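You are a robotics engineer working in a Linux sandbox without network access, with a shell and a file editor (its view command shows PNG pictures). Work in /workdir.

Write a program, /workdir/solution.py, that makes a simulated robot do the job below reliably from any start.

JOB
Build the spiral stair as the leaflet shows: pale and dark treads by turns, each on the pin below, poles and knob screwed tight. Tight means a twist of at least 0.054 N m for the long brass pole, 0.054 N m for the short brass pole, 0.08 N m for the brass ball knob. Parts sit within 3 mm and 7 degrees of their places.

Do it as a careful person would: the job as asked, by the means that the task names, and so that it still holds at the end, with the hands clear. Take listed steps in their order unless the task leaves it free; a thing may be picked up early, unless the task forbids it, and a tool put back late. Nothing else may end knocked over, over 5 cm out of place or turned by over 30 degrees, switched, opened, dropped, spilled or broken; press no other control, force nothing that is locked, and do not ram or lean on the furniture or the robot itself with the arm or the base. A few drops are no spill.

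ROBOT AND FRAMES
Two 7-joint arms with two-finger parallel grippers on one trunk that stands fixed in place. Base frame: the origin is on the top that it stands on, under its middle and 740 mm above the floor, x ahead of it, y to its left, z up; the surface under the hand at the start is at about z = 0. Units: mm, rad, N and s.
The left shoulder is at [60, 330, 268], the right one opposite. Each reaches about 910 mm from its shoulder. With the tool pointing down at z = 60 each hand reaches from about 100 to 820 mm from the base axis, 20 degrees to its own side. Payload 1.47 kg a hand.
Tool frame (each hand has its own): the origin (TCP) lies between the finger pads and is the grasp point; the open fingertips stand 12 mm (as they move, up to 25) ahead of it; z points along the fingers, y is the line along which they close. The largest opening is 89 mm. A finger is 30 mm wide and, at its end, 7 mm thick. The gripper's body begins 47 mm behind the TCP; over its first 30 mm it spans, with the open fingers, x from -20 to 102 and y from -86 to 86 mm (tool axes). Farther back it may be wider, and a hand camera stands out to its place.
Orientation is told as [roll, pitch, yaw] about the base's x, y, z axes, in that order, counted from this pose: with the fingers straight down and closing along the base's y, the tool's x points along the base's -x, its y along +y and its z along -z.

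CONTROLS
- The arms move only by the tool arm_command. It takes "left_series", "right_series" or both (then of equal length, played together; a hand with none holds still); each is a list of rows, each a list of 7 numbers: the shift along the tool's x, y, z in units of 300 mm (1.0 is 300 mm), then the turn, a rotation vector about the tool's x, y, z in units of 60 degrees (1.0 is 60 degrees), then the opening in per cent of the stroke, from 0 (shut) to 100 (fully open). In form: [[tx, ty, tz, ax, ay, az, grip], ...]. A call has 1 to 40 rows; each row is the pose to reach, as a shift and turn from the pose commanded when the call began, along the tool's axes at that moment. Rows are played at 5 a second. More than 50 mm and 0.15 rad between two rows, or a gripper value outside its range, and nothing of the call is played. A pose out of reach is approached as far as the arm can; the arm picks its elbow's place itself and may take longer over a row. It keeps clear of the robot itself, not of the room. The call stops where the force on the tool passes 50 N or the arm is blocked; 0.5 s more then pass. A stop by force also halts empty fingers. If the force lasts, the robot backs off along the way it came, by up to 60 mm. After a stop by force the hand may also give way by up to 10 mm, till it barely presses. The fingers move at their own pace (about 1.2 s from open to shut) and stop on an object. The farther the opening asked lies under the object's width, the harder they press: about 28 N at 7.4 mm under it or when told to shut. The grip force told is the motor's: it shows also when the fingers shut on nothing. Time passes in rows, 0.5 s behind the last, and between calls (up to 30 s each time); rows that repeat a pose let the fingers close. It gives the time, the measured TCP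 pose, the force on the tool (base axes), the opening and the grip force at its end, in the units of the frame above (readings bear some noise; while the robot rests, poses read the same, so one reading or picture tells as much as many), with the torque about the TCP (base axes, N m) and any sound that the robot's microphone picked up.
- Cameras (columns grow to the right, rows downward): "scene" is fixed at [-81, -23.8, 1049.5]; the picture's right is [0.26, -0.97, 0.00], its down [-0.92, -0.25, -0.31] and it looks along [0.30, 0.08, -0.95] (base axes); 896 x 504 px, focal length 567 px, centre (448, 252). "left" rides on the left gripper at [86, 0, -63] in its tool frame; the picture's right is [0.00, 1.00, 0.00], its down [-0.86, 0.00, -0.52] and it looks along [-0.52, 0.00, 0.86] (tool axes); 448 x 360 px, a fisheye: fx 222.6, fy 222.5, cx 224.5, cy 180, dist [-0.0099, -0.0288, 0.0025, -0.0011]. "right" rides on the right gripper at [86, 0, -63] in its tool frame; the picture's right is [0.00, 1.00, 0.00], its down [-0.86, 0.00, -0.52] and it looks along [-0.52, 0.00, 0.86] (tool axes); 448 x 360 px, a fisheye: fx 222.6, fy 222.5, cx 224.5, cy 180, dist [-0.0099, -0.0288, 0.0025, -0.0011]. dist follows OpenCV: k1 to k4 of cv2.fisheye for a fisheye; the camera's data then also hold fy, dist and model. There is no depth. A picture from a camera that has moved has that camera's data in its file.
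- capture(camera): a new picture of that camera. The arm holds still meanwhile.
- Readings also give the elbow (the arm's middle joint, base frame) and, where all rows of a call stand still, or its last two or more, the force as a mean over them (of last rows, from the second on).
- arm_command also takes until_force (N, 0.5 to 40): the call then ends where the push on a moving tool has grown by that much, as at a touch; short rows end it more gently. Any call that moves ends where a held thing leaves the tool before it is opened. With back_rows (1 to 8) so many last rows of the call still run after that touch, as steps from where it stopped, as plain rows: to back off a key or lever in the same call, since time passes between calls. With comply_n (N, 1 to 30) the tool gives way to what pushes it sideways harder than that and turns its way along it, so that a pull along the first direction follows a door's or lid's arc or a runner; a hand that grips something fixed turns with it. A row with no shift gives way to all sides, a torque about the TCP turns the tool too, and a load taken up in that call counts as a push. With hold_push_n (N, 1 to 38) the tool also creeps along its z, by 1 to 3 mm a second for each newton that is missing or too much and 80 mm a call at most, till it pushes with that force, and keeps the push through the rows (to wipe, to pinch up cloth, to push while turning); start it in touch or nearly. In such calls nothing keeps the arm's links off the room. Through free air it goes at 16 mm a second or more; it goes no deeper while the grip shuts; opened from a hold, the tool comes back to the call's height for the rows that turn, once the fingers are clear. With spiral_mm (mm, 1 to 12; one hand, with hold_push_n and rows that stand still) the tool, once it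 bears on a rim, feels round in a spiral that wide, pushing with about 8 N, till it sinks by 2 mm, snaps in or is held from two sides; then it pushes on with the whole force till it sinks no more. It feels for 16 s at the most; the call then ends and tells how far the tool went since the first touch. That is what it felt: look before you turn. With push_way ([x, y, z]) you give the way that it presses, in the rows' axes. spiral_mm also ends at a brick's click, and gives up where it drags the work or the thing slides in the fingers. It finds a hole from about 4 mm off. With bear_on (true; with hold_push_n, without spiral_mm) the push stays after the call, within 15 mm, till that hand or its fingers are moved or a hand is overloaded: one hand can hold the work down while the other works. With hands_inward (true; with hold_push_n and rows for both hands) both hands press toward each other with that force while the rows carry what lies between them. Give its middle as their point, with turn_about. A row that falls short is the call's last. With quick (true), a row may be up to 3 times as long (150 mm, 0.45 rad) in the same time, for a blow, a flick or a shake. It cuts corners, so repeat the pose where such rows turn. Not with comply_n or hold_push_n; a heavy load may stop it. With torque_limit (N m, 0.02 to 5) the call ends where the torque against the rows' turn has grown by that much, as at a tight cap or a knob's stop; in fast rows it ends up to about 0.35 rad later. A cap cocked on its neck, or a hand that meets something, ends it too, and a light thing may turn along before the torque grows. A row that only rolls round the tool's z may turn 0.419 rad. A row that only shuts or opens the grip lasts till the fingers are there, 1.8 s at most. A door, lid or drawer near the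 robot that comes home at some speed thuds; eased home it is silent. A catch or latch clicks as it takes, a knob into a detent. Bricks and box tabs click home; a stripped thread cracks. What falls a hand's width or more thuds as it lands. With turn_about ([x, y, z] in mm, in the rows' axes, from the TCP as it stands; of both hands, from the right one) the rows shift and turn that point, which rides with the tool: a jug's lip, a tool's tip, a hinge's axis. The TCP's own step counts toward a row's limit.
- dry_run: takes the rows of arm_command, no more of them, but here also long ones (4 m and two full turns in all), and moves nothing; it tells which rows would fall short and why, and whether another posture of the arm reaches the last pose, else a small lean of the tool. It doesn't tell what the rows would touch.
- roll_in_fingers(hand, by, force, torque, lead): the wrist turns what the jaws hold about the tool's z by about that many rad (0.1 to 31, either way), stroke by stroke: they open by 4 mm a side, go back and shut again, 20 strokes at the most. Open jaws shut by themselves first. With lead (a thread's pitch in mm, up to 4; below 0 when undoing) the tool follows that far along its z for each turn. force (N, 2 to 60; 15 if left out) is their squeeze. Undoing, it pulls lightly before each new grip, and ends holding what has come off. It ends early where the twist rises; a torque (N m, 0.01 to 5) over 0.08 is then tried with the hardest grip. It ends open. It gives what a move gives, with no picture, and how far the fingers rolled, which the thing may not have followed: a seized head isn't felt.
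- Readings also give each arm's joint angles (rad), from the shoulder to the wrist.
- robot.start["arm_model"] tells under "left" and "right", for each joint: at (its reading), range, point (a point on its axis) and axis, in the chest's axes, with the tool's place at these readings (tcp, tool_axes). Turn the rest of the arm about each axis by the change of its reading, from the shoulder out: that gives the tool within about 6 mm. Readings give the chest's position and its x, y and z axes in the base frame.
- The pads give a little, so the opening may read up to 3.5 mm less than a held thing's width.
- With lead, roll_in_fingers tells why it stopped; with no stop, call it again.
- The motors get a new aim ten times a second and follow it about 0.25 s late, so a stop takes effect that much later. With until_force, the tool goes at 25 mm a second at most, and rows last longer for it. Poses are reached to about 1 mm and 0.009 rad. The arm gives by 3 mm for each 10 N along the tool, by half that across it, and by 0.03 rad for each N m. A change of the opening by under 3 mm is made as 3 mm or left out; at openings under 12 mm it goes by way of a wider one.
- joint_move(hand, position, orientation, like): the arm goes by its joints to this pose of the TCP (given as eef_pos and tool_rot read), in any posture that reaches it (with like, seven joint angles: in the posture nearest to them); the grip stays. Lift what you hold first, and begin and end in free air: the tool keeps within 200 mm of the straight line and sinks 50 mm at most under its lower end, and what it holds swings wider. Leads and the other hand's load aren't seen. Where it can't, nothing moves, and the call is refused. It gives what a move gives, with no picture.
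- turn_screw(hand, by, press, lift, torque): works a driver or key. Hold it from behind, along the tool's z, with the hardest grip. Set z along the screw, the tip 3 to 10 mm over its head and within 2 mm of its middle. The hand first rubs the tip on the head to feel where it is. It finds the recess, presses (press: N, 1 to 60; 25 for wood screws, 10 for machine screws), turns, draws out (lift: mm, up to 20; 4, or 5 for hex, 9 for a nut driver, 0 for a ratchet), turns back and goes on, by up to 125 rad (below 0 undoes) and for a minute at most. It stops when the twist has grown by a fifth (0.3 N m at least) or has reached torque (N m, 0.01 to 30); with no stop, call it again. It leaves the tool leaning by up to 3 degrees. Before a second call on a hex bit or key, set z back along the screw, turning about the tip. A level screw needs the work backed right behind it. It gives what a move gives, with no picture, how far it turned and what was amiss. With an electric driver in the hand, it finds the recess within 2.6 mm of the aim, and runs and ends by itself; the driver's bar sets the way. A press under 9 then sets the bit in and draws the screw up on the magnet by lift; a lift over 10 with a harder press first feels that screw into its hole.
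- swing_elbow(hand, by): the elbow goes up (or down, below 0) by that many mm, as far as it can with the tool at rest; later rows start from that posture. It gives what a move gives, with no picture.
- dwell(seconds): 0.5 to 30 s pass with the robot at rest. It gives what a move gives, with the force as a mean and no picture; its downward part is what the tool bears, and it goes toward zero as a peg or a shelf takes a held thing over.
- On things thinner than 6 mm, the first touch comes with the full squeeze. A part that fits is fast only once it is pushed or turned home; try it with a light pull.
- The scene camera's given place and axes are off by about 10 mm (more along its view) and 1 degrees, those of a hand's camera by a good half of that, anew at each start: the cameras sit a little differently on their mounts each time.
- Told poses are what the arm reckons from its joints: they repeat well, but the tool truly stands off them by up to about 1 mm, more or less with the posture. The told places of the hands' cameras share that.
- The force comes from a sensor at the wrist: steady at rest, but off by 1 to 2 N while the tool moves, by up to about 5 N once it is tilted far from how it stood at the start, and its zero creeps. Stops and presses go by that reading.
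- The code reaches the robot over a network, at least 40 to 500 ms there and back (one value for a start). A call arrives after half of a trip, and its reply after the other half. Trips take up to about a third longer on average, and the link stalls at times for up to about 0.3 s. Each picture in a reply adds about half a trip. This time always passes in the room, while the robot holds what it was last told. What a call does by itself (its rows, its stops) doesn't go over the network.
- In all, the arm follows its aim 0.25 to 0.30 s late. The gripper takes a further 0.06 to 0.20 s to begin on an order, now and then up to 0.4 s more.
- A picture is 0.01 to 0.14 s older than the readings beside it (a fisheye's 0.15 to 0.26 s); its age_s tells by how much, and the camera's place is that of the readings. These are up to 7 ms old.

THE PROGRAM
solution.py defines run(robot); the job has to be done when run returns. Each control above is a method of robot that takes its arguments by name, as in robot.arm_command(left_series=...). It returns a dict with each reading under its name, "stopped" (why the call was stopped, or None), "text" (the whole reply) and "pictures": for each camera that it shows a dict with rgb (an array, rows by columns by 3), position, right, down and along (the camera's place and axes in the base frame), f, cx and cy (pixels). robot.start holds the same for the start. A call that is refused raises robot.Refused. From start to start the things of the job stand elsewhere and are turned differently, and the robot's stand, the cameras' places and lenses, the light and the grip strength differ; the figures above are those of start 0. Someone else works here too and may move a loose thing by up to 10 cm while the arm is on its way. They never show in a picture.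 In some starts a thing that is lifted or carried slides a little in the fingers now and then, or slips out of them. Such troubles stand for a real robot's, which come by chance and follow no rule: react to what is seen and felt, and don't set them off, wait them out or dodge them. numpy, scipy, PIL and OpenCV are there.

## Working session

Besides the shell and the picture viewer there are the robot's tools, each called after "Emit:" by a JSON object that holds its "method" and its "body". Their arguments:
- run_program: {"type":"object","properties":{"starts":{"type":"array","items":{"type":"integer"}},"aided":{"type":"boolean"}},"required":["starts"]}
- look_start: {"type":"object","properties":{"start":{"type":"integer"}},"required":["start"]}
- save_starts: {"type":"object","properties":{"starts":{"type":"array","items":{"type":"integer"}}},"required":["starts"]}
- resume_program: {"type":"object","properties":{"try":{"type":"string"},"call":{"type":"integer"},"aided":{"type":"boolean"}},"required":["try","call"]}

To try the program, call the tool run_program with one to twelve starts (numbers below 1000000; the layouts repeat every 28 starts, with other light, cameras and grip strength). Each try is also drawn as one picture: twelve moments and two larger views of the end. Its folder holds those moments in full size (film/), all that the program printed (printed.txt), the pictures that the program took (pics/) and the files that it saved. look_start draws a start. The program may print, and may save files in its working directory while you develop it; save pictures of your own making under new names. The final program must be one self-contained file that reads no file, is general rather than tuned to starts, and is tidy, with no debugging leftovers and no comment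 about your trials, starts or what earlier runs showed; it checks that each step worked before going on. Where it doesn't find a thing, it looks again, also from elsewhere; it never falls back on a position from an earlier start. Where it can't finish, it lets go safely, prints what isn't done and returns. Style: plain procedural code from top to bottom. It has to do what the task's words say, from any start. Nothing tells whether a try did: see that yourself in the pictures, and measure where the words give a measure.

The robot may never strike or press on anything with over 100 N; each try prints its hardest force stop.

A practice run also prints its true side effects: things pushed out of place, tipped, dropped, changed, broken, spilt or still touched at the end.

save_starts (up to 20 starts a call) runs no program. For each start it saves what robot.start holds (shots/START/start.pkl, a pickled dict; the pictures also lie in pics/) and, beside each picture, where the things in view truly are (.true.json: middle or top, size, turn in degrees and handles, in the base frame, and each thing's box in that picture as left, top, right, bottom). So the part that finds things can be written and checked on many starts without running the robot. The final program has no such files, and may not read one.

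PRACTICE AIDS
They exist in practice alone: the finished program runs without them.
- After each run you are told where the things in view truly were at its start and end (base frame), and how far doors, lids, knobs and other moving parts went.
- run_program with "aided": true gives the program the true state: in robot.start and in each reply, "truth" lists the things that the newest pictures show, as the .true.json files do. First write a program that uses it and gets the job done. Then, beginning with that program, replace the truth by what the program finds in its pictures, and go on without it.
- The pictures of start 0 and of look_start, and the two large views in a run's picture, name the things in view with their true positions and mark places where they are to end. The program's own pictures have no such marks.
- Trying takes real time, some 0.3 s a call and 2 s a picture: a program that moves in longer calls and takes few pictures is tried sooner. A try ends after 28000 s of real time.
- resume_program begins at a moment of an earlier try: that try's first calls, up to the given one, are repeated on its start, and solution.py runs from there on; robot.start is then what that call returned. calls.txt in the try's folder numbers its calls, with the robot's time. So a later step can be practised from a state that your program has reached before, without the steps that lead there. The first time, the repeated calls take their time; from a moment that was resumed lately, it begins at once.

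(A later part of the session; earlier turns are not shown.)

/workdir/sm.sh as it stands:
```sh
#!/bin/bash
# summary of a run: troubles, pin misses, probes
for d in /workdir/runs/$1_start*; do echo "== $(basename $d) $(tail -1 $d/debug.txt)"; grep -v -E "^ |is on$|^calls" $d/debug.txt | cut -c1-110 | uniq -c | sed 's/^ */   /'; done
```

Emit:
{"method": "run_program", "body": {"starts": [28,29,30,59,60,33,62,63,36,65,66,39], "aided": true}}

```text
start 28: the program ran to its end; ended at 1718 s after 668 calls; force stops 0; side effects: none; picture: runs/032_start28/film.png
truly, at the start (base frame, mm): pale maple tread middle [206.0, -242.0, 42.0], turned 114.0 degrees; dark walnut tread middle [172.0, 109.0, 32.0], turned -132.0 degrees; pale maple tread middle [361.0, -122.0, 42.0], turned -15.0 degrees; dark walnut tread middle [458.0, 249.0, 42.0], turned -130.0 degrees; pale maple tread middle [459.0, 125.0, 42.0], turned -74.0 degrees; dark walnut tread middle [171.0, -36.0, 34.0], turned 62.0 degrees; pale maple tread middle [256.0, 278.0, 42.0], turned -15.0 degrees; dark walnut tread middle [338.0, -240.0, 42.0], turned -6.0 degrees; pale maple tread middle [466.0, -122.0, 42.0], turned -15.0 degrees; dark walnut tread middle [345.0, 296.0, 42.0], turned 88.0 degrees; pale maple tread middle [351.0, 180.0, 42.0], turned -152.0 degrees; railed landing middle [471.0, -233.0, 45.0], turned -143.0 degrees; long brass pole middle [438.0, 365.0, 74.0], turned 90.0 degrees; short brass pole middle [382.0, 365.0, 58.0], turned 90.0 degrees; brass ball knob middle [308.0, 386.0, 21.0], turned -79.0 degrees; stair leaflet middle [641.0, -6.0, 133.0], turned -91.0 degrees
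truly, at the end (base frame, mm): pale maple tread middle [352.0, 37.0, 206.0], turned 2.0 degrees; dark walnut tread middle [357.0, 21.0, 189.0], turned -28.0 degrees; pale maple tread middle [325.0, -11.0, 139.0], turned -118.0 degrees; dark walnut tread middle [341.0, -7.0, 156.0], turned -88.0 degrees; pale maple tread middle [297.0, 36.0, 71.0], turned 120.0 degrees; dark walnut tread middle [293.0, 20.0, 88.0], turned 150.0 degrees; pale maple tread middle [324.0, 53.0, 240.0], turned 63.0 degrees; dark walnut tread middle [340.0, 49.0, 223.0], turned 32.0 degrees; pale maple tread middle [297.0, 4.0, 105.0], turned -179.0 degrees; dark walnut tread middle [309.0, -7.0, 122.0], turned -148.0 degrees; pale maple tread middle [353.0, 5.0, 172.0], turned -58.0 degrees; railed landing middle [295.0, 48.0, 259.0], turned 93.0 degrees; short brass pole middle [325.0, 20.0, 206.0], turned 83.0 degrees; brass ball knob middle [325.0, 20.0, 261.0], turned 171.0 degrees; teal t-shirt middle [303.0, 545.0, 34.0], its own corners (two of the hem, then the upper outer ends) [[372.0, 545.0, 2.0], [316.0, 545.0, 1.0], [275.0, 639.0, 1.0], [362.0, 463.0, 5.0]], the middle of its top edge [212.0, 550.0, 2.0], 21% lying open; yellow duster middle [384.0, -495.0, 16.0], its own corners [[398.0, -522.0, 1.0], [309.0, -489.0, 1.0], [392.0, -546.0, 21.0], [520.0, -530.0, 1.0]], 28% lying open
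END calls 668 real 1517 left 0

start 29: the program ran to its end; ended at 2065 s after 989 calls; force stops 0; side effects: none; picture: runs/032_start29/film.png
truly, at the start (base frame, mm): pale maple tread middle [256.0, -372.0, 42.0], turned -15.0 degrees; dark walnut tread middle [256.0, 28.0, 42.0], turned -15.0 degrees; pale maple tread middle [361.0, -272.0, 42.0], turned -15.0 degrees; dark walnut tread middle [506.0, 182.0, 42.0], turned 158.0 degrees; pale maple tread middle [470.0, -31.0, 42.0], turned 101.0 degrees; dark walnut tread middle [173.0, -218.0, 35.0], turned 60.0 degrees; pale maple tread middle [256.0, 128.0, 42.0], turned -15.0 degrees; dark walnut tread middle [361.0, -372.0, 42.0], turned -15.0 degrees; pale maple tread middle [472.0, -181.0, 42.0], turned -73.0 degrees; dark walnut tread middle [361.0, 128.0, 42.0], turned -15.0 degrees; pale maple tread middle [361.0, 28.0, 42.0], turned -15.0 degrees; railed landing middle [492.0, -449.0, 45.0], turned -73.0 degrees; long brass pole middle [438.0, 215.0, 74.0], turned 90.0 degrees; short brass pole middle [382.0, 215.0, 58.0], turned 90.0 degrees; brass ball knob middle [316.0, 234.0, 21.0], turned 175.0 degrees; slate plinth middle [325.0, -130.0, 29.0], turned -90.0 degrees
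truly, at the end (base frame, mm): pale maple tread middle [256.0, -372.0, 42.0], turned -15.0 degrees; dark walnut tread middle [293.0, -129.0, 88.0], turned 151.0 degrees; pale maple tread middle [298.0, -112.0, 71.0], turned 120.0 degrees; dark walnut tread middle [309.0, -156.0, 121.0], turned -148.0 degrees; pale maple tread middle [326.0, -161.0, 138.0], turned -118.0 degrees; dark walnut tread middle [342.0, -156.0, 155.0], turned -88.0 degrees; pale maple tread middle [353.0, -145.0, 172.0], turned -58.0 degrees; dark walnut tread middle [369.0, -332.0, 42.0], turned -17.0 degrees; pale maple tread middle [353.0, -112.0, 207.0], turned 2.0 degrees; dark walnut tread middle [358.0, -128.0, 190.0], turned -28.0 degrees; pale maple tread middle [297.0, -144.0, 105.0], turned -179.0 degrees; railed landing middle [492.0, -449.0, 45.0], turned -73.0 degrees; short brass pole middle [325.0, -128.0, 206.0], turned 95.0 degrees; brass ball knob middle [316.0, 232.0, 21.0], turned -135.0 degrees; yellow duster middle [384.0, -645.0, 16.0], its own corners [[398.0, -672.0, 1.0], [309.0, -639.0, 1.0], [392.0, -696.0, 21.0], [520.0, -680.0, 1.0]], 28% lying open; slate plinth middle [325.0, -128.0, 29.0], turned -90.0 degrees
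END calls 989 real 1592 left 4

start 30: the program ran to its end; ended at 1607 s after 731 calls; force stops 0; side effects: none; picture: runs/032_start30/film.png
truly, at the start (base frame, mm): pale maple tread middle [236.0, -352.0, 42.0], turned 117.0 degrees; dark walnut tread middle [256.0, 78.0, 42.0], turned -15.0 degrees; pale maple tread middle [361.0, -222.0, 42.0], turned -15.0 degrees; dark walnut tread middle [506.0, 216.0, 42.0], turned -178.0 degrees; pale maple tread middle [469.0, 24.0, 42.0], turned -134.0 degrees; dark walnut tread middle [181.0, -225.0, 40.0], turned -144.0 degrees; pale maple tread middle [256.0, 178.0, 42.0], turned -15.0 degrees; dark walnut tread middle [361.0, -322.0, 42.0], turned -15.0 degrees; pale maple tread middle [466.0, -222.0, 42.0], turned -15.0 degrees; dark walnut tread middle [361.0, 178.0, 42.0], turned -15.0 degrees; pale maple tread middle [361.0, 78.0, 42.0], turned -15.0 degrees; railed landing middle [474.0, -324.0, 45.0], turned -35.0 degrees; long brass pole middle [438.0, 265.0, 74.0], turned 90.0 degrees; short brass pole middle [382.0, 265.0, 58.0], turned 90.0 degrees; brass ball knob middle [303.0, 249.0, 21.0], turned -103.0 degrees; slate plinth middle [325.0, -80.0, 29.0], turned -90.0 degrees
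truly, at the end (base frame, mm): pale maple tread middle [325.0, -43.0, 240.0], turned 62.0 degrees; dark walnut tread middle [309.0, -102.0, 122.0], turned -149.0 degrees; pale maple tread middle [297.0, -59.0, 71.0], turned 119.0 degrees; dark walnut tread middle [341.0, -102.0, 156.0], turned -89.0 degrees; pale maple tread middle [352.0, -90.0, 172.0], turned -59.0 degrees; dark walnut tread middle [293.0, -75.0, 88.0], turned 150.0 degrees; pale maple tread middle [352.0, -59.0, 206.0], turned 1.0 degrees; dark walnut tread middle [340.0, -47.0, 223.0], turned 31.0 degrees; pale maple tread middle [297.0, -91.0, 105.0], turned -180.0 degrees; dark walnut tread middle [357.0, -74.0, 189.0], turned -29.0 degrees; pale maple tread middle [325.0, -107.0, 139.0], turned -119.0 degrees; railed landing middle [295.0, -47.0, 259.0], turned 92.0 degrees; short brass pole middle [324.0, -75.0, 206.0], turned 84.0 degrees; brass ball knob middle [324.0, -75.0, 261.0], turned -147.0 degrees; teal t-shirt middle [304.0, 445.0, 34.0], its own corners (two of the hem, then the upper outer ends) [[373.0, 445.0, 2.0], [316.0, 445.0, 1.0], [275.0, 539.0, 1.0], [363.0, 363.0, 5.0]], the middle of its top edge [213.0, 450.0, 2.0], 21% lying open; yellow duster middle [384.0, -595.0, 16.0], its own corners [[398.0, -623.0, 1.0], [309.0, -589.0, 1.0], [391.0, -646.0, 21.0], [520.0, -630.0, 1.0]], 28% lying open
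END calls 731 real 1541 left 0

start 59: the program ran to its end; ended at 1460 s after 654 calls; force stops 0; side effects: none; picture: runs/032_start59/film.png
truly, at the start (base frame, mm): pale maple tread middle [256.0, -322.0, 42.0], turned -15.0 degrees; dark walnut tread middle [256.0, 78.0, 42.0], turned -15.0 degrees; pale maple tread middle [361.0, -222.0, 42.0], turned -15.0 degrees; dark walnut tread middle [503.0, 228.0, 42.0], turned 96.0 degrees; pale maple tread middle [466.0, 78.0, 42.0], turned -15.0 degrees; dark walnut tread middle [180.0, -157.0, 39.0], turned 176.0 degrees; pale maple tread middle [256.0, 178.0, 42.0], turned -15.0 degrees; dark walnut tread middle [361.0, -322.0, 42.0], turned -15.0 degrees; pale maple tread middle [478.0, -184.0, 42.0], turned -76.0 degrees; dark walnut tread middle [363.0, 175.0, 42.0], turned -152.0 degrees; pale maple tread middle [361.0, 78.0, 42.0], turned -15.0 degrees; railed landing middle [499.0, -417.0, 45.0], turned -22.0 degrees; long brass pole middle [438.0, 265.0, 74.0], turned 90.0 degrees; short brass pole middle [382.0, 265.0, 58.0], turned 90.0 degrees; brass ball knob middle [319.0, 293.0, 21.0], turned 113.0 degrees; slate plinth middle [325.0, -80.0, 29.0], turned -90.0 degrees
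truly, at the end (base frame, mm): pale maple tread middle [323.0, -48.0, 240.0], turned 62.0 degrees; dark walnut tread middle [292.0, -80.0, 88.0], turned 150.0 degrees; dark walnut tread middle [340.0, -52.0, 223.0], turned 31.0 degrees; pale maple tread middle [352.0, -96.0, 172.0], turned -58.0 degrees; dark walnut tread middle [308.0, -108.0, 122.0], turned -149.0 degrees; pale maple tread middle [352.0, -64.0, 206.0], turned 1.0 degrees; dark walnut tread middle [340.0, -108.0, 156.0], turned -88.0 degrees; pale maple tread middle [324.0, -112.0, 139.0], turned -119.0 degrees; dark walnut tread middle [356.0, -80.0, 189.0], turned -29.0 degrees; pale maple tread middle [296.0, -96.0, 105.0], turned -179.0 degrees; railed landing middle [294.0, -52.0, 259.0], turned 92.0 degrees; short brass pole middle [324.0, -80.0, 206.0], turned 91.0 degrees; brass ball knob middle [324.0, -80.0, 261.0], turned -169.0 degrees; teal t-shirt middle [303.0, 445.0, 34.0], its own corners (two of the hem, then the upper outer ends) [[372.0, 445.0, 2.0], [316.0, 445.0, 1.0], [275.0, 539.0, 1.0], [362.0, 363.0, 5.0]], the middle of its top edge [212.0, 450.0, 2.0], 21% lying open; yellow duster middle [384.0, -595.0, 16.0], its own corners [[398.0, -622.0, 1.0], [309.0, -589.0, 1.0], [392.0, -646.0, 21.0], [520.0, -630.0, 1.0]], 28% lying open
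END calls 654 real 1499 left 0

start 60: the program ran to its end; ended at 1904 s after 824 calls; force stops 0; side effects: none; picture: runs/032_start60/film.png
truly, at the start (base frame, mm): pale maple tread middle [217.0, -322.0, 42.0], turned 86.0 degrees; dark walnut tread middle [256.0, 78.0, 42.0], turned -15.0 degrees; pale maple tread middle [349.0, -217.0, 42.0], turned -100.0 degrees; dark walnut tread middle [514.0, 222.0, 42.0], turned -62.0 degrees; pale maple tread middle [461.0, 7.0, 42.0], turned 79.0 degrees; dark walnut tread middle [256.0, -222.0, 42.0], turned -15.0 degrees; pale maple tread middle [256.0, 178.0, 42.0], turned -15.0 degrees; dark walnut tread middle [361.0, -322.0, 42.0], turned -15.0 degrees; pale maple tread middle [460.0, -199.0, 42.0], turned 70.0 degrees; dark walnut tread middle [361.0, 178.0, 42.0], turned -15.0 degrees; pale maple tread middle [361.0, 78.0, 42.0], turned -15.0 degrees; railed landing middle [505.0, -376.0, 45.0], turned -52.0 degrees; long brass pole middle [438.0, 265.0, 74.0], turned 90.0 degrees; short brass pole middle [382.0, 265.0, 58.0], turned 90.0 degrees; brass ball knob middle [283.0, 309.0, 21.0], turned -155.0 degrees; slate plinth middle [325.0, -80.0, 29.0], turned -90.0 degrees
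truly, at the end (base frame, mm): pale maple tread middle [348.0, -62.0, 206.0], turned 2.0 degrees; dark walnut tread middle [289.0, -80.0, 88.0], turned 151.0 degrees; pale maple tread middle [320.0, -47.0, 240.0], turned 63.0 degrees; dark walnut tread middle [336.0, -51.0, 223.0], turned 33.0 degrees; dark walnut tread middle [306.0, -107.0, 122.0], turned -148.0 degrees; pale maple tread middle [349.0, -94.0, 172.0], turned -58.0 degrees; dark walnut tread middle [338.0, -106.0, 156.0], turned -87.0 degrees; pale maple tread middle [294.0, -96.0, 105.0], turned -178.0 degrees; dark walnut tread middle [353.0, -78.0, 189.0], turned -28.0 degrees; pale maple tread middle [322.0, -111.0, 139.0], turned -117.0 degrees; railed landing middle [291.0, -52.0, 259.0], turned 93.0 degrees; short brass pole middle [321.0, -79.0, 206.0], turned 88.0 degrees; brass ball knob middle [321.0, -79.0, 261.0], turned 170.0 degrees; teal t-shirt middle [303.0, 445.0, 34.0], its own corners (two of the hem, then the upper outer ends) [[372.0, 445.0, 2.0], [316.0, 445.0, 1.0], [275.0, 539.0, 1.0], [362.0, 363.0, 5.0]], the middle of its top edge [212.0, 450.0, 2.0], 21% lying open; yellow duster middle [384.0, -595.0, 16.0], its own corners [[398.0, -622.0, 1.0], [309.0, -589.0, 1.0], [392.0, -646.0, 21.0], [520.0, -630.0, 1.0]], 28% lying open
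END calls 824 real 1651 left 0

start 33: the program ran to its end; ended at 1494 s after 721 calls; force stops 0; side effects: none; picture: runs/032_start33/film.png
truly, at the start (base frame, mm): pale maple tread middle [256.0, -422.0, 42.0], turned -15.0 degrees; dark walnut tread middle [256.0, -22.0, 42.0], turned -15.0 degrees; pale maple tread middle [361.0, -322.0, 42.0], turned -15.0 degrees; dark walnut tread middle [517.0, 99.0, 42.0], turned 141.0 degrees; pale maple tread middle [480.0, -23.0, 42.0], turned -64.0 degrees; dark walnut tread middle [173.0, -314.0, 38.0], turned -59.0 degrees; pale maple tread middle [256.0, 78.0, 42.0], turned -15.0 degrees; dark walnut tread middle [361.0, -422.0, 42.0], turned -15.0 degrees; pale maple tread middle [466.0, -322.0, 42.0], turned -15.0 degrees; dark walnut tread middle [361.0, 78.0, 42.0], turned -15.0 degrees; pale maple tread middle [361.0, -22.0, 42.0], turned -15.0 degrees; railed landing middle [480.0, -465.0, 45.0], turned -47.0 degrees; long brass pole middle [438.0, 165.0, 74.0], turned 90.0 degrees; short brass pole middle [382.0, 165.0, 58.0], turned 90.0 degrees; brass ball knob middle [316.0, 183.0, 21.0], turned 176.0 degrees; slate plinth middle [325.0, -180.0, 29.0], turned -90.0 degrees
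truly, at the end (base frame, mm): pale maple tread middle [256.0, -422.0, 42.0], turned -15.0 degrees; dark walnut tread middle [292.0, -179.0, 88.0], turned 151.0 degrees; pale maple tread middle [352.0, -195.0, 173.0], turned -58.0 degrees; dark walnut tread middle [357.0, -179.0, 190.0], turned -28.0 degrees; pale maple tread middle [324.0, -211.0, 138.0], turned -118.0 degrees; dark walnut tread middle [173.0, -313.0, 38.0], turned -59.0 degrees; pale maple tread middle [296.0, -163.0, 71.0], turned 120.0 degrees; dark walnut tread middle [340.0, -207.0, 156.0], turned -88.0 degrees; pale maple tread middle [353.0, -163.0, 207.0], turned 1.0 degrees; dark walnut tread middle [308.0, -207.0, 121.0], turned -148.0 degrees; pale maple tread middle [296.0, -195.0, 104.0], turned -178.0 degrees; railed landing middle [480.0, -465.0, 45.0], turned -47.0 degrees; short brass pole middle [324.0, -178.0, 206.0], turned 92.0 degrees; brass ball knob middle [316.0, 183.0, 21.0], turned 176.0 degrees; teal t-shirt middle [303.0, 345.0, 34.0], its own corners (two of the hem, then the upper outer ends) [[372.0, 345.0, 2.0], [316.0, 345.0, 1.0], [275.0, 439.0, 1.0], [362.0, 263.0, 5.0]], the middle of its top edge [212.0, 350.0, 2.0], 21% lying open; yellow duster middle [384.0, -695.0, 16.0], its own corners [[398.0, -722.0, 1.0], [309.0, -689.0, 1.0], [392.0, -746.0, 21.0], [520.0, -730.0, 1.0]], 28% lying open
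END calls 721 real 1233 left 4

start 62: the program ran to its end; ended at 1485 s after 638 calls; force stops 0; side effects: none; picture: runs/032_start62/film.png
truly, at the start (base frame, mm): pale maple tread middle [155.0, -214.0, 32.0], turned 83.0 degrees; dark walnut tread middle [256.0, 178.0, 42.0], turned -15.0 degrees; pale maple tread middle [361.0, -122.0, 42.0], turned -15.0 degrees; dark walnut tread middle [482.0, 283.0, 42.0], turned 174.0 degrees; pale maple tread middle [491.0, 70.0, 42.0], turned 93.0 degrees; dark walnut tread middle [174.0, -65.0, 38.0], turned 175.0 degrees; pale maple tread middle [256.0, 278.0, 42.0], turned -15.0 degrees; dark walnut tread middle [326.0, -229.0, 42.0], turned -59.0 degrees; pale maple tread middle [470.0, -62.0, 42.0], turned 42.0 degrees; dark walnut tread middle [361.0, 278.0, 42.0], turned -15.0 degrees; pale maple tread middle [362.0, 167.0, 42.0], turned -3.0 degrees; railed landing middle [440.0, -252.0, 45.0], turned -175.0 degrees; long brass pole middle [438.0, 365.0, 74.0], turned 90.0 degrees; short brass pole middle [382.0, 365.0, 58.0], turned 90.0 degrees; brass ball knob middle [274.0, 352.0, 21.0], turned -123.0 degrees; stair leaflet middle [639.0, 20.0, 133.0], turned -90.0 degrees
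truly, at the end (base frame, mm): pale maple tread middle [324.0, 52.0, 240.0], turned 62.0 degrees; dark walnut tread middle [309.0, -8.0, 122.0], turned -149.0 degrees; pale maple tread middle [297.0, 36.0, 71.0], turned 120.0 degrees; dark walnut tread middle [340.0, 48.0, 223.0], turned 32.0 degrees; pale maple tread middle [352.0, 4.0, 172.0], turned -58.0 degrees; dark walnut tread middle [293.0, 20.0, 88.0], turned 150.0 degrees; pale maple tread middle [352.0, 37.0, 206.0], turned 2.0 degrees; dark walnut tread middle [341.0, -7.0, 156.0], turned -88.0 degrees; pale maple tread middle [297.0, 4.0, 105.0], turned -179.0 degrees; dark walnut tread middle [357.0, 20.0, 189.0], turned -29.0 degrees; pale maple tread middle [325.0, -12.0, 139.0], turned -118.0 degrees; railed landing middle [295.0, 48.0, 259.0], turned 92.0 degrees; short brass pole middle [324.0, 20.0, 206.0], turned 84.0 degrees; brass ball knob middle [324.0, 20.0, 261.0], turned -176.0 degrees; teal t-shirt middle [304.0, 545.0, 34.0], its own corners (two of the hem, then the upper outer ends) [[373.0, 545.0, 2.0], [316.0, 545.0, 1.0], [275.0, 639.0, 1.0], [363.0, 463.0, 5.0]], the middle of its top edge [213.0, 550.0, 2.0], 21% lying open; yellow duster middle [384.0, -495.0, 16.0], its own corners [[398.0, -523.0, 1.0], [309.0, -489.0, 1.0], [391.0, -546.0, 21.0], [520.0, -530.0, 1.0]], 28% lying open
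END calls 638 real 1396 left 0

start 63: the program ran to its end; ended at 1792 s after 702 calls; force stops 0; side effects: none; picture: runs/032_start63/film.png
truly, at the start (base frame, mm): pale maple tread middle [231.0, -290.0, 42.0], turned 107.0 degrees; dark walnut tread middle [256.0, 128.0, 42.0], turned -15.0 degrees; pale maple tread middle [361.0, -172.0, 42.0], turned -15.0 degrees; dark walnut tread middle [487.0, 251.0, 42.0], turned -95.0 degrees; pale maple tread middle [465.0, 57.0, 42.0], turned 13.0 degrees; dark walnut tread middle [156.0, -108.0, 32.0], turned 69.0 degrees; pale maple tread middle [249.0, 256.0, 42.0], turned 67.0 degrees; dark walnut tread middle [361.0, -272.0, 42.0], turned -15.0 degrees; pale maple tread middle [466.0, -172.0, 42.0], turned -15.0 degrees; dark walnut tread middle [389.0, 266.0, 42.0], turned -179.0 degrees; pale maple tread middle [361.0, 128.0, 42.0], turned -15.0 degrees; railed landing middle [474.0, -274.0, 45.0], turned -35.0 degrees; long brass pole middle [438.0, 315.0, 74.0], turned 90.0 degrees; short brass pole middle [382.0, 315.0, 58.0], turned 90.0 degrees; brass ball knob middle [272.0, 343.0, 21.0], turned -53.0 degrees; stair leaflet middle [639.0, -30.0, 133.0], turned -90.0 degrees
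truly, at the end (base frame, mm): pale maple tread middle [325.0, 3.0, 240.0], turned 62.0 degrees; dark walnut tread middle [293.0, -30.0, 88.0], turned 150.0 degrees; pale maple tread middle [297.0, -14.0, 71.0], turned 120.0 degrees; dark walnut tread middle [310.0, -57.0, 122.0], turned -148.0 degrees; pale maple tread middle [353.0, -45.0, 172.0], turned -58.0 degrees; dark walnut tread middle [342.0, -57.0, 156.0], turned -88.0 degrees; pale maple tread middle [353.0, -13.0, 206.0], turned 2.0 degrees; dark walnut tread middle [357.0, -29.0, 189.0], turned -28.0 degrees; pale maple tread middle [326.0, -61.0, 139.0], turned -118.0 degrees; dark walnut tread middle [341.0, -1.0, 223.0], turned 32.0 degrees; pale maple tread middle [298.0, -46.0, 105.0], turned -179.0 degrees; railed landing middle [295.0, -2.0, 259.0], turned 92.0 degrees; short brass pole middle [325.0, -30.0, 206.0], turned 91.0 degrees; brass ball knob middle [325.0, -30.0, 261.0], turned -168.0 degrees; teal t-shirt middle [304.0, 495.0, 34.0], its own corners (two of the hem, then the upper outer ends) [[373.0, 495.0, 2.0], [316.0, 495.0, 1.0], [275.0, 589.0, 1.0], [363.0, 413.0, 5.0]], the middle of its top edge [213.0, 500.0, 2.0], 21% lying open; yellow duster middle [384.0, -545.0, 16.0], its own corners [[398.0, -573.0, 1.0], [309.0, -539.0, 1.0], [391.0, -596.0, 21.0], [520.0, -580.0, 1.0]], 28% lying open
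END calls 702 real 1605 left 0

start 36: the program ran to its end; ended at 1507 s after 674 calls; force stops 0; side effects: none; picture: runs/032_start36/film.png
truly, at the start (base frame, mm): pale maple tread middle [179.0, -322.0, 38.0], turned 93.0 degrees; dark walnut tread middle [278.0, 77.0, 42.0], turned 99.0 degrees; pale maple tread middle [363.0, -220.0, 42.0], turned 113.0 degrees; dark walnut tread middle [525.0, 230.0, 42.0], turned 45.0 degrees; pale maple tread middle [455.0, 79.0, 42.0], turned 173.0 degrees; dark walnut tread middle [206.0, -217.0, 42.0], turned 35.0 degrees; pale maple tread middle [256.0, 178.0, 42.0], turned -15.0 degrees; dark walnut tread middle [317.0, -316.0, 42.0], turned 11.0 degrees; pale maple tread middle [466.0, -222.0, 42.0], turned -15.0 degrees; dark walnut tread middle [388.0, 170.0, 42.0], turned -88.0 degrees; pale maple tread middle [360.0, 76.0, 42.0], turned -89.0 degrees; railed landing middle [474.0, -324.0, 45.0], turned -35.0 degrees; long brass pole middle [438.0, 265.0, 74.0], turned 90.0 degrees; short brass pole middle [382.0, 265.0, 58.0], turned 90.0 degrees; brass ball knob middle [265.0, 248.0, 21.0], turned -108.0 degrees; stair leaflet middle [645.0, -89.0, 133.0], turned -89.0 degrees
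truly, at the end (base frame, mm): pale maple tread middle [324.0, -47.0, 240.0], turned 63.0 degrees; dark walnut tread middle [309.0, -107.0, 122.0], turned -148.0 degrees; pale maple tread middle [297.0, -63.0, 71.0], turned 120.0 degrees; dark walnut tread middle [293.0, -79.0, 88.0], turned 151.0 degrees; pale maple tread middle [352.0, -62.0, 206.0], turned 2.0 degrees; dark walnut tread middle [342.0, -106.0, 156.0], turned -87.0 degrees; pale maple tread middle [353.0, -94.0, 172.0], turned -58.0 degrees; dark walnut tread middle [340.0, -50.0, 223.0], turned 32.0 degrees; pale maple tread middle [297.0, -95.0, 105.0], turned -179.0 degrees; dark walnut tread middle [357.0, -78.0, 189.0], turned -28.0 degrees; pale maple tread middle [326.0, -111.0, 139.0], turned -118.0 degrees; railed landing middle [295.0, -52.0, 259.0], turned 93.0 degrees; short brass pole middle [325.0, -79.0, 206.0], turned 80.0 degrees; brass ball knob middle [325.0, -79.0, 261.0], turned -169.0 degrees; teal t-shirt middle [304.0, 445.0, 34.0], its own corners (two of the hem, then the upper outer ends) [[373.0, 445.0, 2.0], [316.0, 445.0, 1.0], [275.0, 539.0, 1.0], [363.0, 363.0, 5.0]], the middle of its top edge [213.0, 450.0, 2.0], 21% lying open; yellow duster middle [384.0, -595.0, 16.0], its own corners [[398.0, -623.0, 1.0], [309.0, -589.0, 1.0], [391.0, -646.0, 21.0], [520.0, -630.0, 1.0]], 28% lying open
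END calls 674 real 1433 left 0

start 65: the program ran to its end; ended at 1603 s after 655 calls; force stops 0; side effects: none; picture: runs/032_start65/film.png
truly, at the start (base frame, mm): pale maple tread middle [254.0, -353.0, 42.0], turned -174.0 degrees; dark walnut tread middle [153.0, 18.0, 32.0], turned 53.0 degrees; pale maple tread middle [361.0, -222.0, 42.0], turned -15.0 degrees; dark walnut tread middle [466.0, 178.0, 42.0], turned -15.0 degrees; pale maple tread middle [479.0, -31.0, 42.0], turned 81.0 degrees; dark walnut tread middle [156.0, -186.0, 32.0], turned 55.0 degrees; pale maple tread middle [256.0, 178.0, 42.0], turned -15.0 degrees; dark walnut tread middle [361.0, -322.0, 42.0], turned -15.0 degrees; pale maple tread middle [458.0, -166.0, 42.0], turned 101.0 degrees; dark walnut tread middle [361.0, 178.0, 42.0], turned -15.0 degrees; pale maple tread middle [361.0, 78.0, 42.0], turned -15.0 degrees; railed landing middle [474.0, -323.0, 45.0], turned -35.0 degrees; long brass pole middle [438.0, 265.0, 74.0], turned 90.0 degrees; short brass pole middle [382.0, 265.0, 58.0], turned 90.0 degrees; brass ball knob middle [269.0, 260.0, 21.0], turned -8.0 degrees; slate plinth middle [325.0, -80.0, 29.0], turned -90.0 degrees
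truly, at the end (base frame, mm): pale maple tread middle [353.0, -94.0, 172.0], turned -58.0 degrees; dark walnut tread middle [293.0, -79.0, 88.0], turned 151.0 degrees; pale maple tread middle [297.0, -95.0, 105.0], turned -179.0 degrees; dark walnut tread middle [340.0, -51.0, 223.0], turned 32.0 degrees; pale maple tread middle [324.0, -47.0, 240.0], turned 63.0 degrees; dark walnut tread middle [309.0, -107.0, 122.0], turned -148.0 degrees; pale maple tread middle [352.0, -62.0, 206.0], turned 2.0 degrees; dark walnut tread middle [341.0, -106.0, 156.0], turned -88.0 degrees; pale maple tread middle [326.0, -111.0, 139.0], turned -118.0 degrees; dark walnut tread middle [357.0, -78.0, 189.0], turned -28.0 degrees; pale maple tread middle [297.0, -63.0, 71.0], turned 120.0 degrees; railed landing middle [295.0, -52.0, 259.0], turned 93.0 degrees; short brass pole middle [325.0, -79.0, 206.0], turned 82.0 degrees; brass ball knob middle [325.0, -79.0, 261.0], turned -168.0 degrees; teal t-shirt middle [303.0, 445.0, 34.0], its own corners (two of the hem, then the upper outer ends) [[372.0, 445.0, 2.0], [316.0, 445.0, 1.0], [275.0, 539.0, 1.0], [362.0, 363.0, 5.0]], the middle of its top edge [212.0, 450.0, 2.0], 21% lying open; yellow duster middle [384.0, -595.0, 16.0], its own corners [[398.0, -622.0, 1.0], [309.0, -589.0, 1.0], [392.0, -646.0, 21.0], [520.0, -630.0, 1.0]], 28% lying open
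END calls 655 real 1526 left 0

start 66: the program ran to its end; ended at 1534 s after 653 calls; force stops 0; side effects: none; picture: runs/032_start66/film.png
truly, at the start (base frame, mm): pale maple tread middle [256.0, -222.0, 42.0], turned -15.0 degrees; dark walnut tread middle [256.0, 178.0, 42.0], turned -15.0 degrees; pale maple tread middle [361.0, -122.0, 42.0], turned -15.0 degrees; dark walnut tread middle [466.0, 278.0, 42.0], turned -15.0 degrees; pale maple tread middle [466.0, 178.0, 42.0], turned -15.0 degrees; dark walnut tread middle [213.0, -124.0, 42.0], turned 23.0 degrees; pale maple tread middle [267.0, 273.0, 42.0], turned 92.0 degrees; dark walnut tread middle [361.0, -222.0, 42.0], turned -15.0 degrees; pale maple tread middle [477.0, -51.0, 42.0], turned 59.0 degrees; dark walnut tread middle [361.0, 278.0, 42.0], turned -15.0 degrees; pale maple tread middle [361.0, 178.0, 42.0], turned -15.0 degrees; railed landing middle [468.0, -208.0, 45.0], turned -90.0 degrees; long brass pole middle [438.0, 365.0, 74.0], turned 90.0 degrees; short brass pole middle [382.0, 365.0, 58.0], turned 90.0 degrees; brass ball knob middle [313.0, 382.0, 21.0], turned -113.0 degrees; stair leaflet middle [643.0, -55.0, 133.0], turned -90.0 degrees
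truly, at the end (base frame, mm): pale maple tread middle [324.0, 53.0, 240.0], turned 63.0 degrees; dark walnut tread middle [293.0, 20.0, 88.0], turned 151.0 degrees; pale maple tread middle [353.0, 5.0, 172.0], turned -58.0 degrees; dark walnut tread middle [357.0, 21.0, 189.0], turned -28.0 degrees; pale maple tread middle [352.0, 38.0, 206.0], turned 3.0 degrees; dark walnut tread middle [309.0, -7.0, 122.0], turned -148.0 degrees; pale maple tread middle [326.0, -11.0, 139.0], turned -118.0 degrees; dark walnut tread middle [340.0, 49.0, 223.0], turned 33.0 degrees; pale maple tread middle [297.0, 37.0, 71.0], turned 120.0 degrees; dark walnut tread middle [341.0, -7.0, 156.0], turned -88.0 degrees; pale maple tread middle [297.0, 4.0, 105.0], turned -179.0 degrees; railed landing middle [295.0, 48.0, 259.0], turned 93.0 degrees; short brass pole middle [325.0, 20.0, 206.0], turned 88.0 degrees; brass ball knob middle [325.0, 21.0, 261.0], turned 164.0 degrees; teal t-shirt middle [304.0, 545.0, 34.0], its own corners (two of the hem, then the upper outer ends) [[373.0, 545.0, 2.0], [316.0, 545.0, 1.0], [275.0, 639.0, 1.0], [363.0, 463.0, 5.0]], the middle of its top edge [213.0, 550.0, 2.0], 21% lying open; yellow duster middle [384.0, -495.0, 16.0], its own corners [[398.0, -523.0, 1.0], [309.0, -489.0, 1.0], [391.0, -546.0, 21.0], [520.0, -530.0, 1.0]], 28% lying open
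END calls 653 real 1520 left 0

start 39: the program ran to its end; ended at 1605 s after 715 calls; force stops 0; side effects: none; picture: runs/032_start39/film.png
truly, at the start (base frame, mm): pale maple tread middle [196.0, -281.0, 42.0], turned -42.0 degrees; dark walnut tread middle [206.0, 128.0, 42.0], turned -15.0 degrees; pale maple tread middle [311.0, -172.0, 42.0], turned -15.0 degrees; dark walnut tread middle [416.0, 228.0, 42.0], turned -15.0 degrees; pale maple tread middle [421.0, 5.0, 42.0], turned 129.0 degrees; dark walnut tread middle [107.0, -168.0, 32.0], turned -13.0 degrees; pale maple tread middle [206.0, 228.0, 42.0], turned -15.0 degrees; dark walnut tread middle [311.0, -272.0, 42.0], turned -15.0 degrees; pale maple tread middle [412.0, -160.0, 42.0], turned 97.0 degrees; dark walnut tread middle [311.0, 228.0, 42.0], turned -15.0 degrees; pale maple tread middle [353.0, 112.0, 42.0], turned 30.0 degrees; railed landing middle [394.0, -384.0, 45.0], turned 140.0 degrees; long brass pole middle [388.0, 315.0, 74.0], turned 90.0 degrees; short brass pole middle [332.0, 315.0, 58.0], turned 90.0 degrees; brass ball knob middle [274.0, 313.0, 21.0], turned 23.0 degrees; stair leaflet middle [594.0, -25.0, 133.0], turned -90.0 degrees
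truly, at the end (base frame, mm): pale maple tread middle [274.0, 3.0, 240.0], turned 62.0 degrees; dark walnut tread middle [243.0, -29.0, 88.0], turned 150.0 degrees; pale maple tread middle [248.0, -13.0, 71.0], turned 120.0 degrees; dark walnut tread middle [307.0, -28.0, 189.0], turned -28.0 degrees; pale maple tread middle [303.0, -44.0, 172.0], turned -58.0 degrees; dark walnut tread middle [260.0, -57.0, 122.0], turned -148.0 degrees; pale maple tread middle [303.0, -13.0, 206.0], turned 2.0 degrees; dark walnut tread middle [291.0, -1.0, 223.0], turned 32.0 degrees; pale maple tread middle [248.0, -45.0, 105.0], turned -179.0 degrees; dark walnut tread middle [292.0, -56.0, 156.0], turned -88.0 degrees; pale maple tread middle [276.0, -61.0, 139.0], turned -118.0 degrees; railed landing middle [245.0, -1.0, 259.0], turned 92.0 degrees; short brass pole middle [275.0, -29.0, 206.0], turned 91.0 degrees; brass ball knob middle [275.0, -29.0, 261.0], turned -168.0 degrees; teal t-shirt middle [254.0, 495.0, 34.0], its own corners (two of the hem, then the upper outer ends) [[323.0, 495.0, 2.0], [266.0, 495.0, 1.0], [225.0, 589.0, 1.0], [313.0, 413.0, 5.0]], the middle of its top edge [163.0, 500.0, 2.0], 21% lying open; yellow duster middle [334.0, -545.0, 16.0], its own corners [[348.0, -573.0, 1.0], [259.0, -539.0, 1.0], [341.0, -596.0, 21.0], [470.0, -580.0, 1.0]], 28% lying open
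END calls 715 real 1539 left 0
```

```bash
cd /workdir; ./sm.sh 032; grep -n -A40 "tread 9 is on" runs/032_start29/debug.txt | cut -c1-200
```

```text
== 032_start28 calls 668 real 1517 robot 1717.6
   1 tread 1: it is no longer where it was
== 032_start29 calls 989 real 1592 robot 2064.8
   1 tread 9: the tread slipped out of the fingers
   1 tread 10: the tread slipped out of the fingers
   11 tread 10: something is in the fingers' way
   1 Stopping: too many tries at the tread 10 went wrong. Not done: tread 10, tread 11, landing, knob.
   1 the left hand is not clear: the left arm stopped: it fell short
== 032_start30 calls 731 real 1541 robot 1607.0
   1 long pole: it does not go on; lining it up again
   1 tread 2: the left arm stopped: it fell short
   1 knob: the knob slipped out of the fingers
== 032_start33 calls 721 real 1233 robot 1494.4
   12 tread 10: no hand has room to take it
   1 Stopping: too many tries at the tread 10 went wrong. Not done: tread 10, tread 11, landing, knob.
== 032_start36 calls 674 real 1433 robot 1507.5
   1 tread 3: it does not go on; lining it up again
== 032_start39 calls 715 real 1539 robot 1605.1
== 032_start59 calls 654 real 1499 robot 1460.3
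   1 tread 4: it is no longer where it was
== 032_start60 calls 824 real 1651 robot 1904.0
   1 tread 2: it is no longer where it was
   2 tread 5: the tread slipped out of the fingers
   1 tread 11: the tread slipped out of the fingers
== 032_start62 calls 638 real 1396 robot 1484.9
   1 landing: the landing slipped out of the fingers
== 032_start63 calls 702 real 1605 robot 1792.2
   1 tread 6: the tread slipped out of the fingers
== 032_start65 calls 655 real 1526 robot 1603.0
== 032_start66 calls 653 real 1520 robot 1533.8
143:tread 9 is on
144-  [469] choose tread 10: [329.4, -380.7, 10.0] y-14.5 l0.2 2.0s right y-165 l0 w24 to [355.0, -334.2, 10.0] y-0.0 l0.0 > right y-120 l28 w24
145-  [478] pick_up [330.0, -381.0, 9.9] y-14.9 l0.5 q0.88 w24.0
146-  [481] see_load q0.82/0.82 d[0.1, 1.0, -0.2] r[-0.3, -0.3, -0.9] w24.0
147-  [484] feel True off [0.6, 0.2, 6.1] F[0.4, 0.5, 0.6] w24.0
148-    495 arm_command ['time: 1124.1', 'stopped in row 6 (right hand): the held thing left the tool; the commanded pose is now the measured one'] [323.8, 272.0, 249.7] [348.5, -346.5, 115.3]
149-tread 10: the tread slipped out of the fingers
150-  [532] take_stock True 9v 16s stair [324.2, -129.0, 10.0] y1.0 l0.0 tre0.90P tre0.88D lan0.78 kno0.71/l81
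151-  [532] choose tread 10: [336.8, -339.7, 9.8] y-16.4 l0.6 0.2s left y150 l28 w24
152-  [539] feel True off [-0.6, -4.5, 7.6] F[-0.5, 0.2, 0.2] w39.9
153-tread 10: something is in the fingers' way
154-  [540] feel True off [1.3, 3.6, -7.7] F[-0.7, -0.1, 0.2] w39.9
155-  [577] take_stock True 9v 17s stair [324.5, -129.1, 10.0] y1.0 l0.0 tre0.92P tre0.87D lan0.79 kno0.72/l81
156-  [577] choose tread 10: [337.0, -339.9, 10.1] y-16.4 l0.9 0.2s left y150 l28 w24
157-  [584] feel True off [0.0, -4.9, 8.6] F[-0.5, 0.1, 0.6] w39.6
158-tread 10: something is in the fingers' way
159-  [585] feel True off [0.5, 4.9, -9.5] F[-0.7, 0.3, 0.3] w39.6
160-  [622] take_stock True 9v 18s stair [324.3, -128.7, 10.0] y1.0 l0.0 tre0.92P tre0.87D lan0.80 kno0.72/l81
161-  [622] choose tread 10: [337.0, -339.8, 9.9] y-16.4 l0.9 0.2s left y150 l28 w24
162-  [629] feel True off [-1.2, -4.8, 6.4] F[-0.3, 0.0, 0.5] w39.6
163-tread 10: something is in the fingers' way
164-  [630] feel True off [1.4, 4.4, -6.9] F[-0.6, 0.2, 0.7] w39.6
165-  [667] take_stock True 9v 16s stair [324.5, -128.7, 10.0] y1.2 l0.0 tre0.93P tre0.87D lan0.80 kno0.73/l81
166-  [667] choose tread 10: [337.0, -339.8, 10.0] y-16.4 l0.8 0.2s left y150 l28 w24
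167-  [674] feel True off [-1.5, -5.7, 7.2] F[-0.5, 0.1, 0.5] w39.6
168-tread 10: something is in the fingers' way
169-  [675] feel True off [1.5, 5.4, -7.4] F[-0.6, 0.1, 0.7] w39.6
170-  [712] take_stock True 9v 17s stair [324.6, -128.6, 10.0] y1.4 l0.0 tre0.92P tre0.87D lan0.80 kno0.71/l81
171-  [712] choose tread 10: [337.0, -339.7, 10.0] y-16.3 l0.7 0.2s left y150 l28 w24
172-  [719] feel True off [-1.2, -4.8, 7.5] F[-0.5, 0.1, 0.5] w39.9
173-tread 10: something is in the fingers' way
174-  [720] feel True off [1.2, 4.8, -7.6] F[-0.6, 0.4, 0.6] w39.9
175-  [757] take_stock True 9v 16s stair [324.6, -128.4, 10.0] y1.5 l0.0 tre0.91P tre0.87D lan0.80 kno0.71/l81
176-  [757] choose tread 10: [337.0, -339.7, 10.0] y-16.4 l0.9 0.2s left y150 l28 w24
177-  [763] feel True off [-0.3, -2.1, 4.9] F[-0.6, 0.4, 0.4] w39.9
178-tread 10: something is in the fingers' way
179-  [764] feel True off [0.3, 2.0, -5.0] F[-0.9, 0.1, 0.6] w39.9
180-  [801] take_stock True 9v 15s stair [324.6, -128.2, 10.0] y1.6 l0.0 tre0.93P tre0.87D lan0.79 kno0.72/l81
181-  [801] choose tread 10: [337.0, -339.7, 9.9] y-16.4 l0.9 0.1s left y150 l28 w24
182-  [808] feel True off [-1.2, -3.8, 5.2] F[-0.8, 0.1, 0.7] w39.9
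183-tread 10: something is in the fingers' way
```

```bash
cd /workdir; grep -n -A30 "tread 9 is on" runs/032_start33/debug.txt | cut -c1-200
```

```text
140:tread 9 is on
141-tread 10: no hand has room to take it
142-  [458] take_stock True 6v 14s stair [324.7, -177.8, 10.0] y1.5 l0.0 tre0.82P lan0.62 tre0.59D kno0.74/l81
143-tread 10: no hand has room to take it
144-  [484] take_stock True 6v 15s stair [324.7, -177.8, 10.0] y1.6 l0.0 tre0.83P lan0.62 tre0.60D kno0.76/l81
145-tread 10: no hand has room to take it
146-  [510] take_stock True 6v 15s stair [324.6, -177.9, 10.0] y1.5 l0.0 tre0.82P lan0.61 tre0.60D kno0.76/l81
147-tread 10: no hand has room to take it
148-  [536] take_stock True 6v 15s stair [324.6, -177.5, 10.0] y1.6 l0.0 tre0.82P lan0.63 tre0.60D kno0.72/l81
149-tread 10: no hand has room to take it
150-  [562] take_stock True 6v 15s stair [324.5, -177.8, 10.0] y1.5 l0.0 tre0.82P lan0.64 tre0.60D kno0.74/l81
151-tread 10: no hand has room to take it
152-  [588] take_stock True 6v 11s stair [324.6, -177.8, 10.0] y1.5 l0.0 tre0.82P lan0.63 tre0.60D kno0.76/l81
153-tread 10: no hand has room to take it
154-  [614] take_stock True 6v 13s stair [324.7, -177.6, 10.0] y1.6 l0.0 tre0.82P lan0.63 tre0.60D kno0.75/l81
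155-tread 10: no hand has room to take it
156-  [640] take_stock True 6v 12s stair [324.8, -177.7, 10.0] y1.6 l0.0 tre0.83P lan0.62 tre0.61D kno0.76/l81
157-tread 10: no hand has room to take it
158-  [666] take_stock True 6v 14s stair [324.6, -177.7, 10.0] y1.5 l0.0 tre0.82P lan0.63 tre0.60D kno0.75/l81
159-tread 10: no hand has room to take it
160-  [692] take_stock True 6v 13s stair [324.8, -177.7, 10.0] y1.6 l0.0 tre0.82P lan0.61 tre0.60D kno0.73/l81
161-tread 10: no hand has room to take it
162-  [718] take_stock True 6v 13s stair [324.8, -177.7, 10.0] y1.5 l0.0 tre0.84P lan0.62 tre0.61D kno0.74/l81
163-tread 10: no hand has room to take it
164-Stopping: too many tries at the tread 10 went wrong. Not done: tread 10, tread 11, landing, knob.
165-calls 721 real 1233 robot 1494.4
```

```bash
cd /workdir; sed -n 184,230p runs/032_start29/debug.txt | cut -c1-250; sed -n 532,542p runs/032_start29/calls.txt; cat why2.py; grep -n -B8 -A3 "fell short" runs/032_start30/debug.txt | cut -c1-250
```

```text
  [809] feel True off [1.6, 4.1, -5.3] F[-0.7, 0.3, 0.4] w39.9
  [846] take_stock True 9v 15s stair [324.8, -128.2, 10.0] y1.6 l0.0 tre0.92P tre0.87D lan0.80 kno0.71/l81
  [846] choose tread 10: [336.9, -339.8, 9.8] y-16.4 l0.6 0.2s left y150 l28 w24
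  [853] feel True off [-1.7, -3.8, 5.2] F[-0.8, 0.2, 0.4] w39.6
tread 10: something is in the fingers' way
  [854] feel True off [1.6, 3.7, -5.5] F[-0.9, -0.2, 0.7] w39.6
  [891] take_stock True 9v 17s stair [324.8, -128.2, 10.0] y1.7 l0.0 tre0.91P tre0.88D lan0.79 kno0.71/l81
  [891] choose tread 10: [337.1, -339.7, 9.9] y-16.4 l0.7 0.2s left y150 l28 w24
  [898] feel True off [-2.2, -3.7, 4.7] F[-0.8, -0.2, 0.6] w39.6
tread 10: something is in the fingers' way
  [899] feel True off [2.3, 3.6, -4.7] F[-0.9, 0.1, 0.7] w39.6
  [936] take_stock True 9v 18s stair [324.4, -128.0, 10.0] y1.9 l0.0 tre0.92P tre0.87D lan0.80 kno0.72/l81
  [936] choose tread 10: [337.0, -339.8, 10.0] y-16.4 l0.6 0.2s left y150 l28 w24
  [943] feel True off [-1.3, -3.4, 3.9] F[-0.3, -0.1, 0.5] w40.5
tread 10: something is in the fingers' way
  [981] take_stock True 9v 15s stair [324.8, -127.9, 10.0] y2.0 l0.0 tre0.93P tre0.88D lan0.80 kno0.73/l81
  [981] choose tread 10: [337.0, -339.7, 9.9] y-16.4 l0.6 0.2s left y150 l28 w24
  [988] feel True off [-0.9, -3.8, 6.1] F[-0.5, -0.4, 0.9] w39.9
tread 10: something is in the fingers' way
Stopping: too many tries at the tread 10 went wrong. Not done: tread 10, tread 11, landing, knob.
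the left hand is not clear: the left arm stopped: it fell short
calls 989 real 1592 robot 2064.8
532 1176.1 s capture
533 1194.3 s joint_move
534 1197.2 s joint_move
535 1199.5 s arm_command
536 1199.8 s capture
537 1201.5 s arm_command
538 1205.5 s arm_command
539 1207.5 s arm_command
540 1209.5 s arm_command
541 1211.7 s arm_command
542 1214.1 s joint_move
import sys; sys.path.insert(0,'/workdir')
from dev import *
import mock
S=lib(); from lib_ import *
L=load_log(S,f'/workdir/runs/{sys.argv[1]}/log.pkl'); e=[e for e in L if e['n']<=int(sys.argv[2])][-1]
job=e['job']; job.steps=leaflet()[-e['state']['nsteps']:]; job.failed=[]; step=job.steps[0]
print(step.name,job.bench.middle,[(p.kind,np.round(p.pose[0]).tolist()) for p in job.loose+job.fixtures])
part=[p for p in job.loose if p.kind==step.kind and (p.kind!='tread' or p.pale==step.pale)][0]
print(np.round(part.pose[0],1),round(heading(part.pose[1])/DEG),round(lean(part.pose[1])/DEG),np.round(part.pose[1][:,2],2))
best=[]
for arm in job.arms.values():
    cl=clouds_for(job,arm,part)
    for g in GRIPS[part.kind]:
        tool=chain(part.pose,g.pose); gap=room(job,arm,tool,g,75,cl[0])
        if gap>-50: best.append((round(float(gap),1),arm.name,g.width,round(heading(tool[1])/DEG),round(180-lean(tool[1])/DEG),mock.explain(S,job,arm,posture(arm,tool),tool,40,cl[0]),bool(find_route(*imagine(job,arm,rest_pose(job,arm)),shifted(tool,75*UP)))))
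for b in sorted(best,key=lambda b:-b[0])[:10]: print(b)
try: print(choose(job,step)[1][0].grip.width)
except Trouble as t: print(t)
print([t for t in e['truth'] if 'tread' in t['name'] and t['centre'][0]<220])
if len(sys.argv)>3:
    arm=job.arms[sys.argv[3]]; print(np.round(arm.limits.T,2)); cl=clouds_for(job,arm,part)
    for g in GRIPS[part.kind]:
        tool=chain(part.pose,g.pose)
        if tool[1][2,2]<-.5 and (tool[0]-250*tool[1][:,2])[0]>190:
            qs=[posture(arm,shifted(tool,75*UP)),posture(arm,tool)]
            print(round(heading(tool[1])/DEG),round(180-lean(tool[1])/DEG),g.width,[None if q is None else np.round(q,2).tolist() for q in qs], qs[1] is not None and mock.explain(S,job,arm,qs[1],tool,40,cl[0]))
41-  [177] turn_to_pin 1.17 q0.74 below y-0.4 z77.3
42-  [179] feel True off [0.5, 0.1, 2.6] F[-2.7, 1.9, -0.2] w23.9
43-  [180] see_load q0.85/0.85 d[0.0, -0.0, 0.3] r[0.0, 0.7, 0.1] w23.9
44-  [180] turn_to_pin 0.40 q0.76 below y-0.5 z68.7
45-  [183] check_seated q0.79 d[-0.7, 0.7, -0.7] r[1.3, -2.0, 0.9]
46-tread 1 is on
47-  [183] choose tread 2: [199.3, -195.6, 10.3] y-144.7 l9.1 0.1s left y-150 l28 w24
48-    189 arm_command ['time: 401.7', 'left hand out of reach, approached as far as the arm can: row 1 (row 1: the arm would meet the other arm; short by 16.0 mm and 0.0 rad)', 'head pan, tilt: [-0.017, 1.075]'] [201.0, -182.2, 154.9] [326.9, -478.3
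49:tread 2: the left arm stopped: it fell short
50-  [222] take_stock True 7v 11s stair [324.3, -73.9, 10.0] y-0.4 l0.0 tre0.89P tre0.84P tre0.81P tre0.80D tre0.80D tre0.80P tre0.79D tre0.75D tre0.75P tre0.73D lan0.68 sho0.47 kno0.71/l81
51-  [222] choose tread 2: [199.0, -195.7, 9.7] y-144.7 l9.3 0.1s right y165 l28 w24
52-  [234] pick_up [198.1, -196.0, 9.6] y-144.6 l8.6 q0.71 w23.9
```

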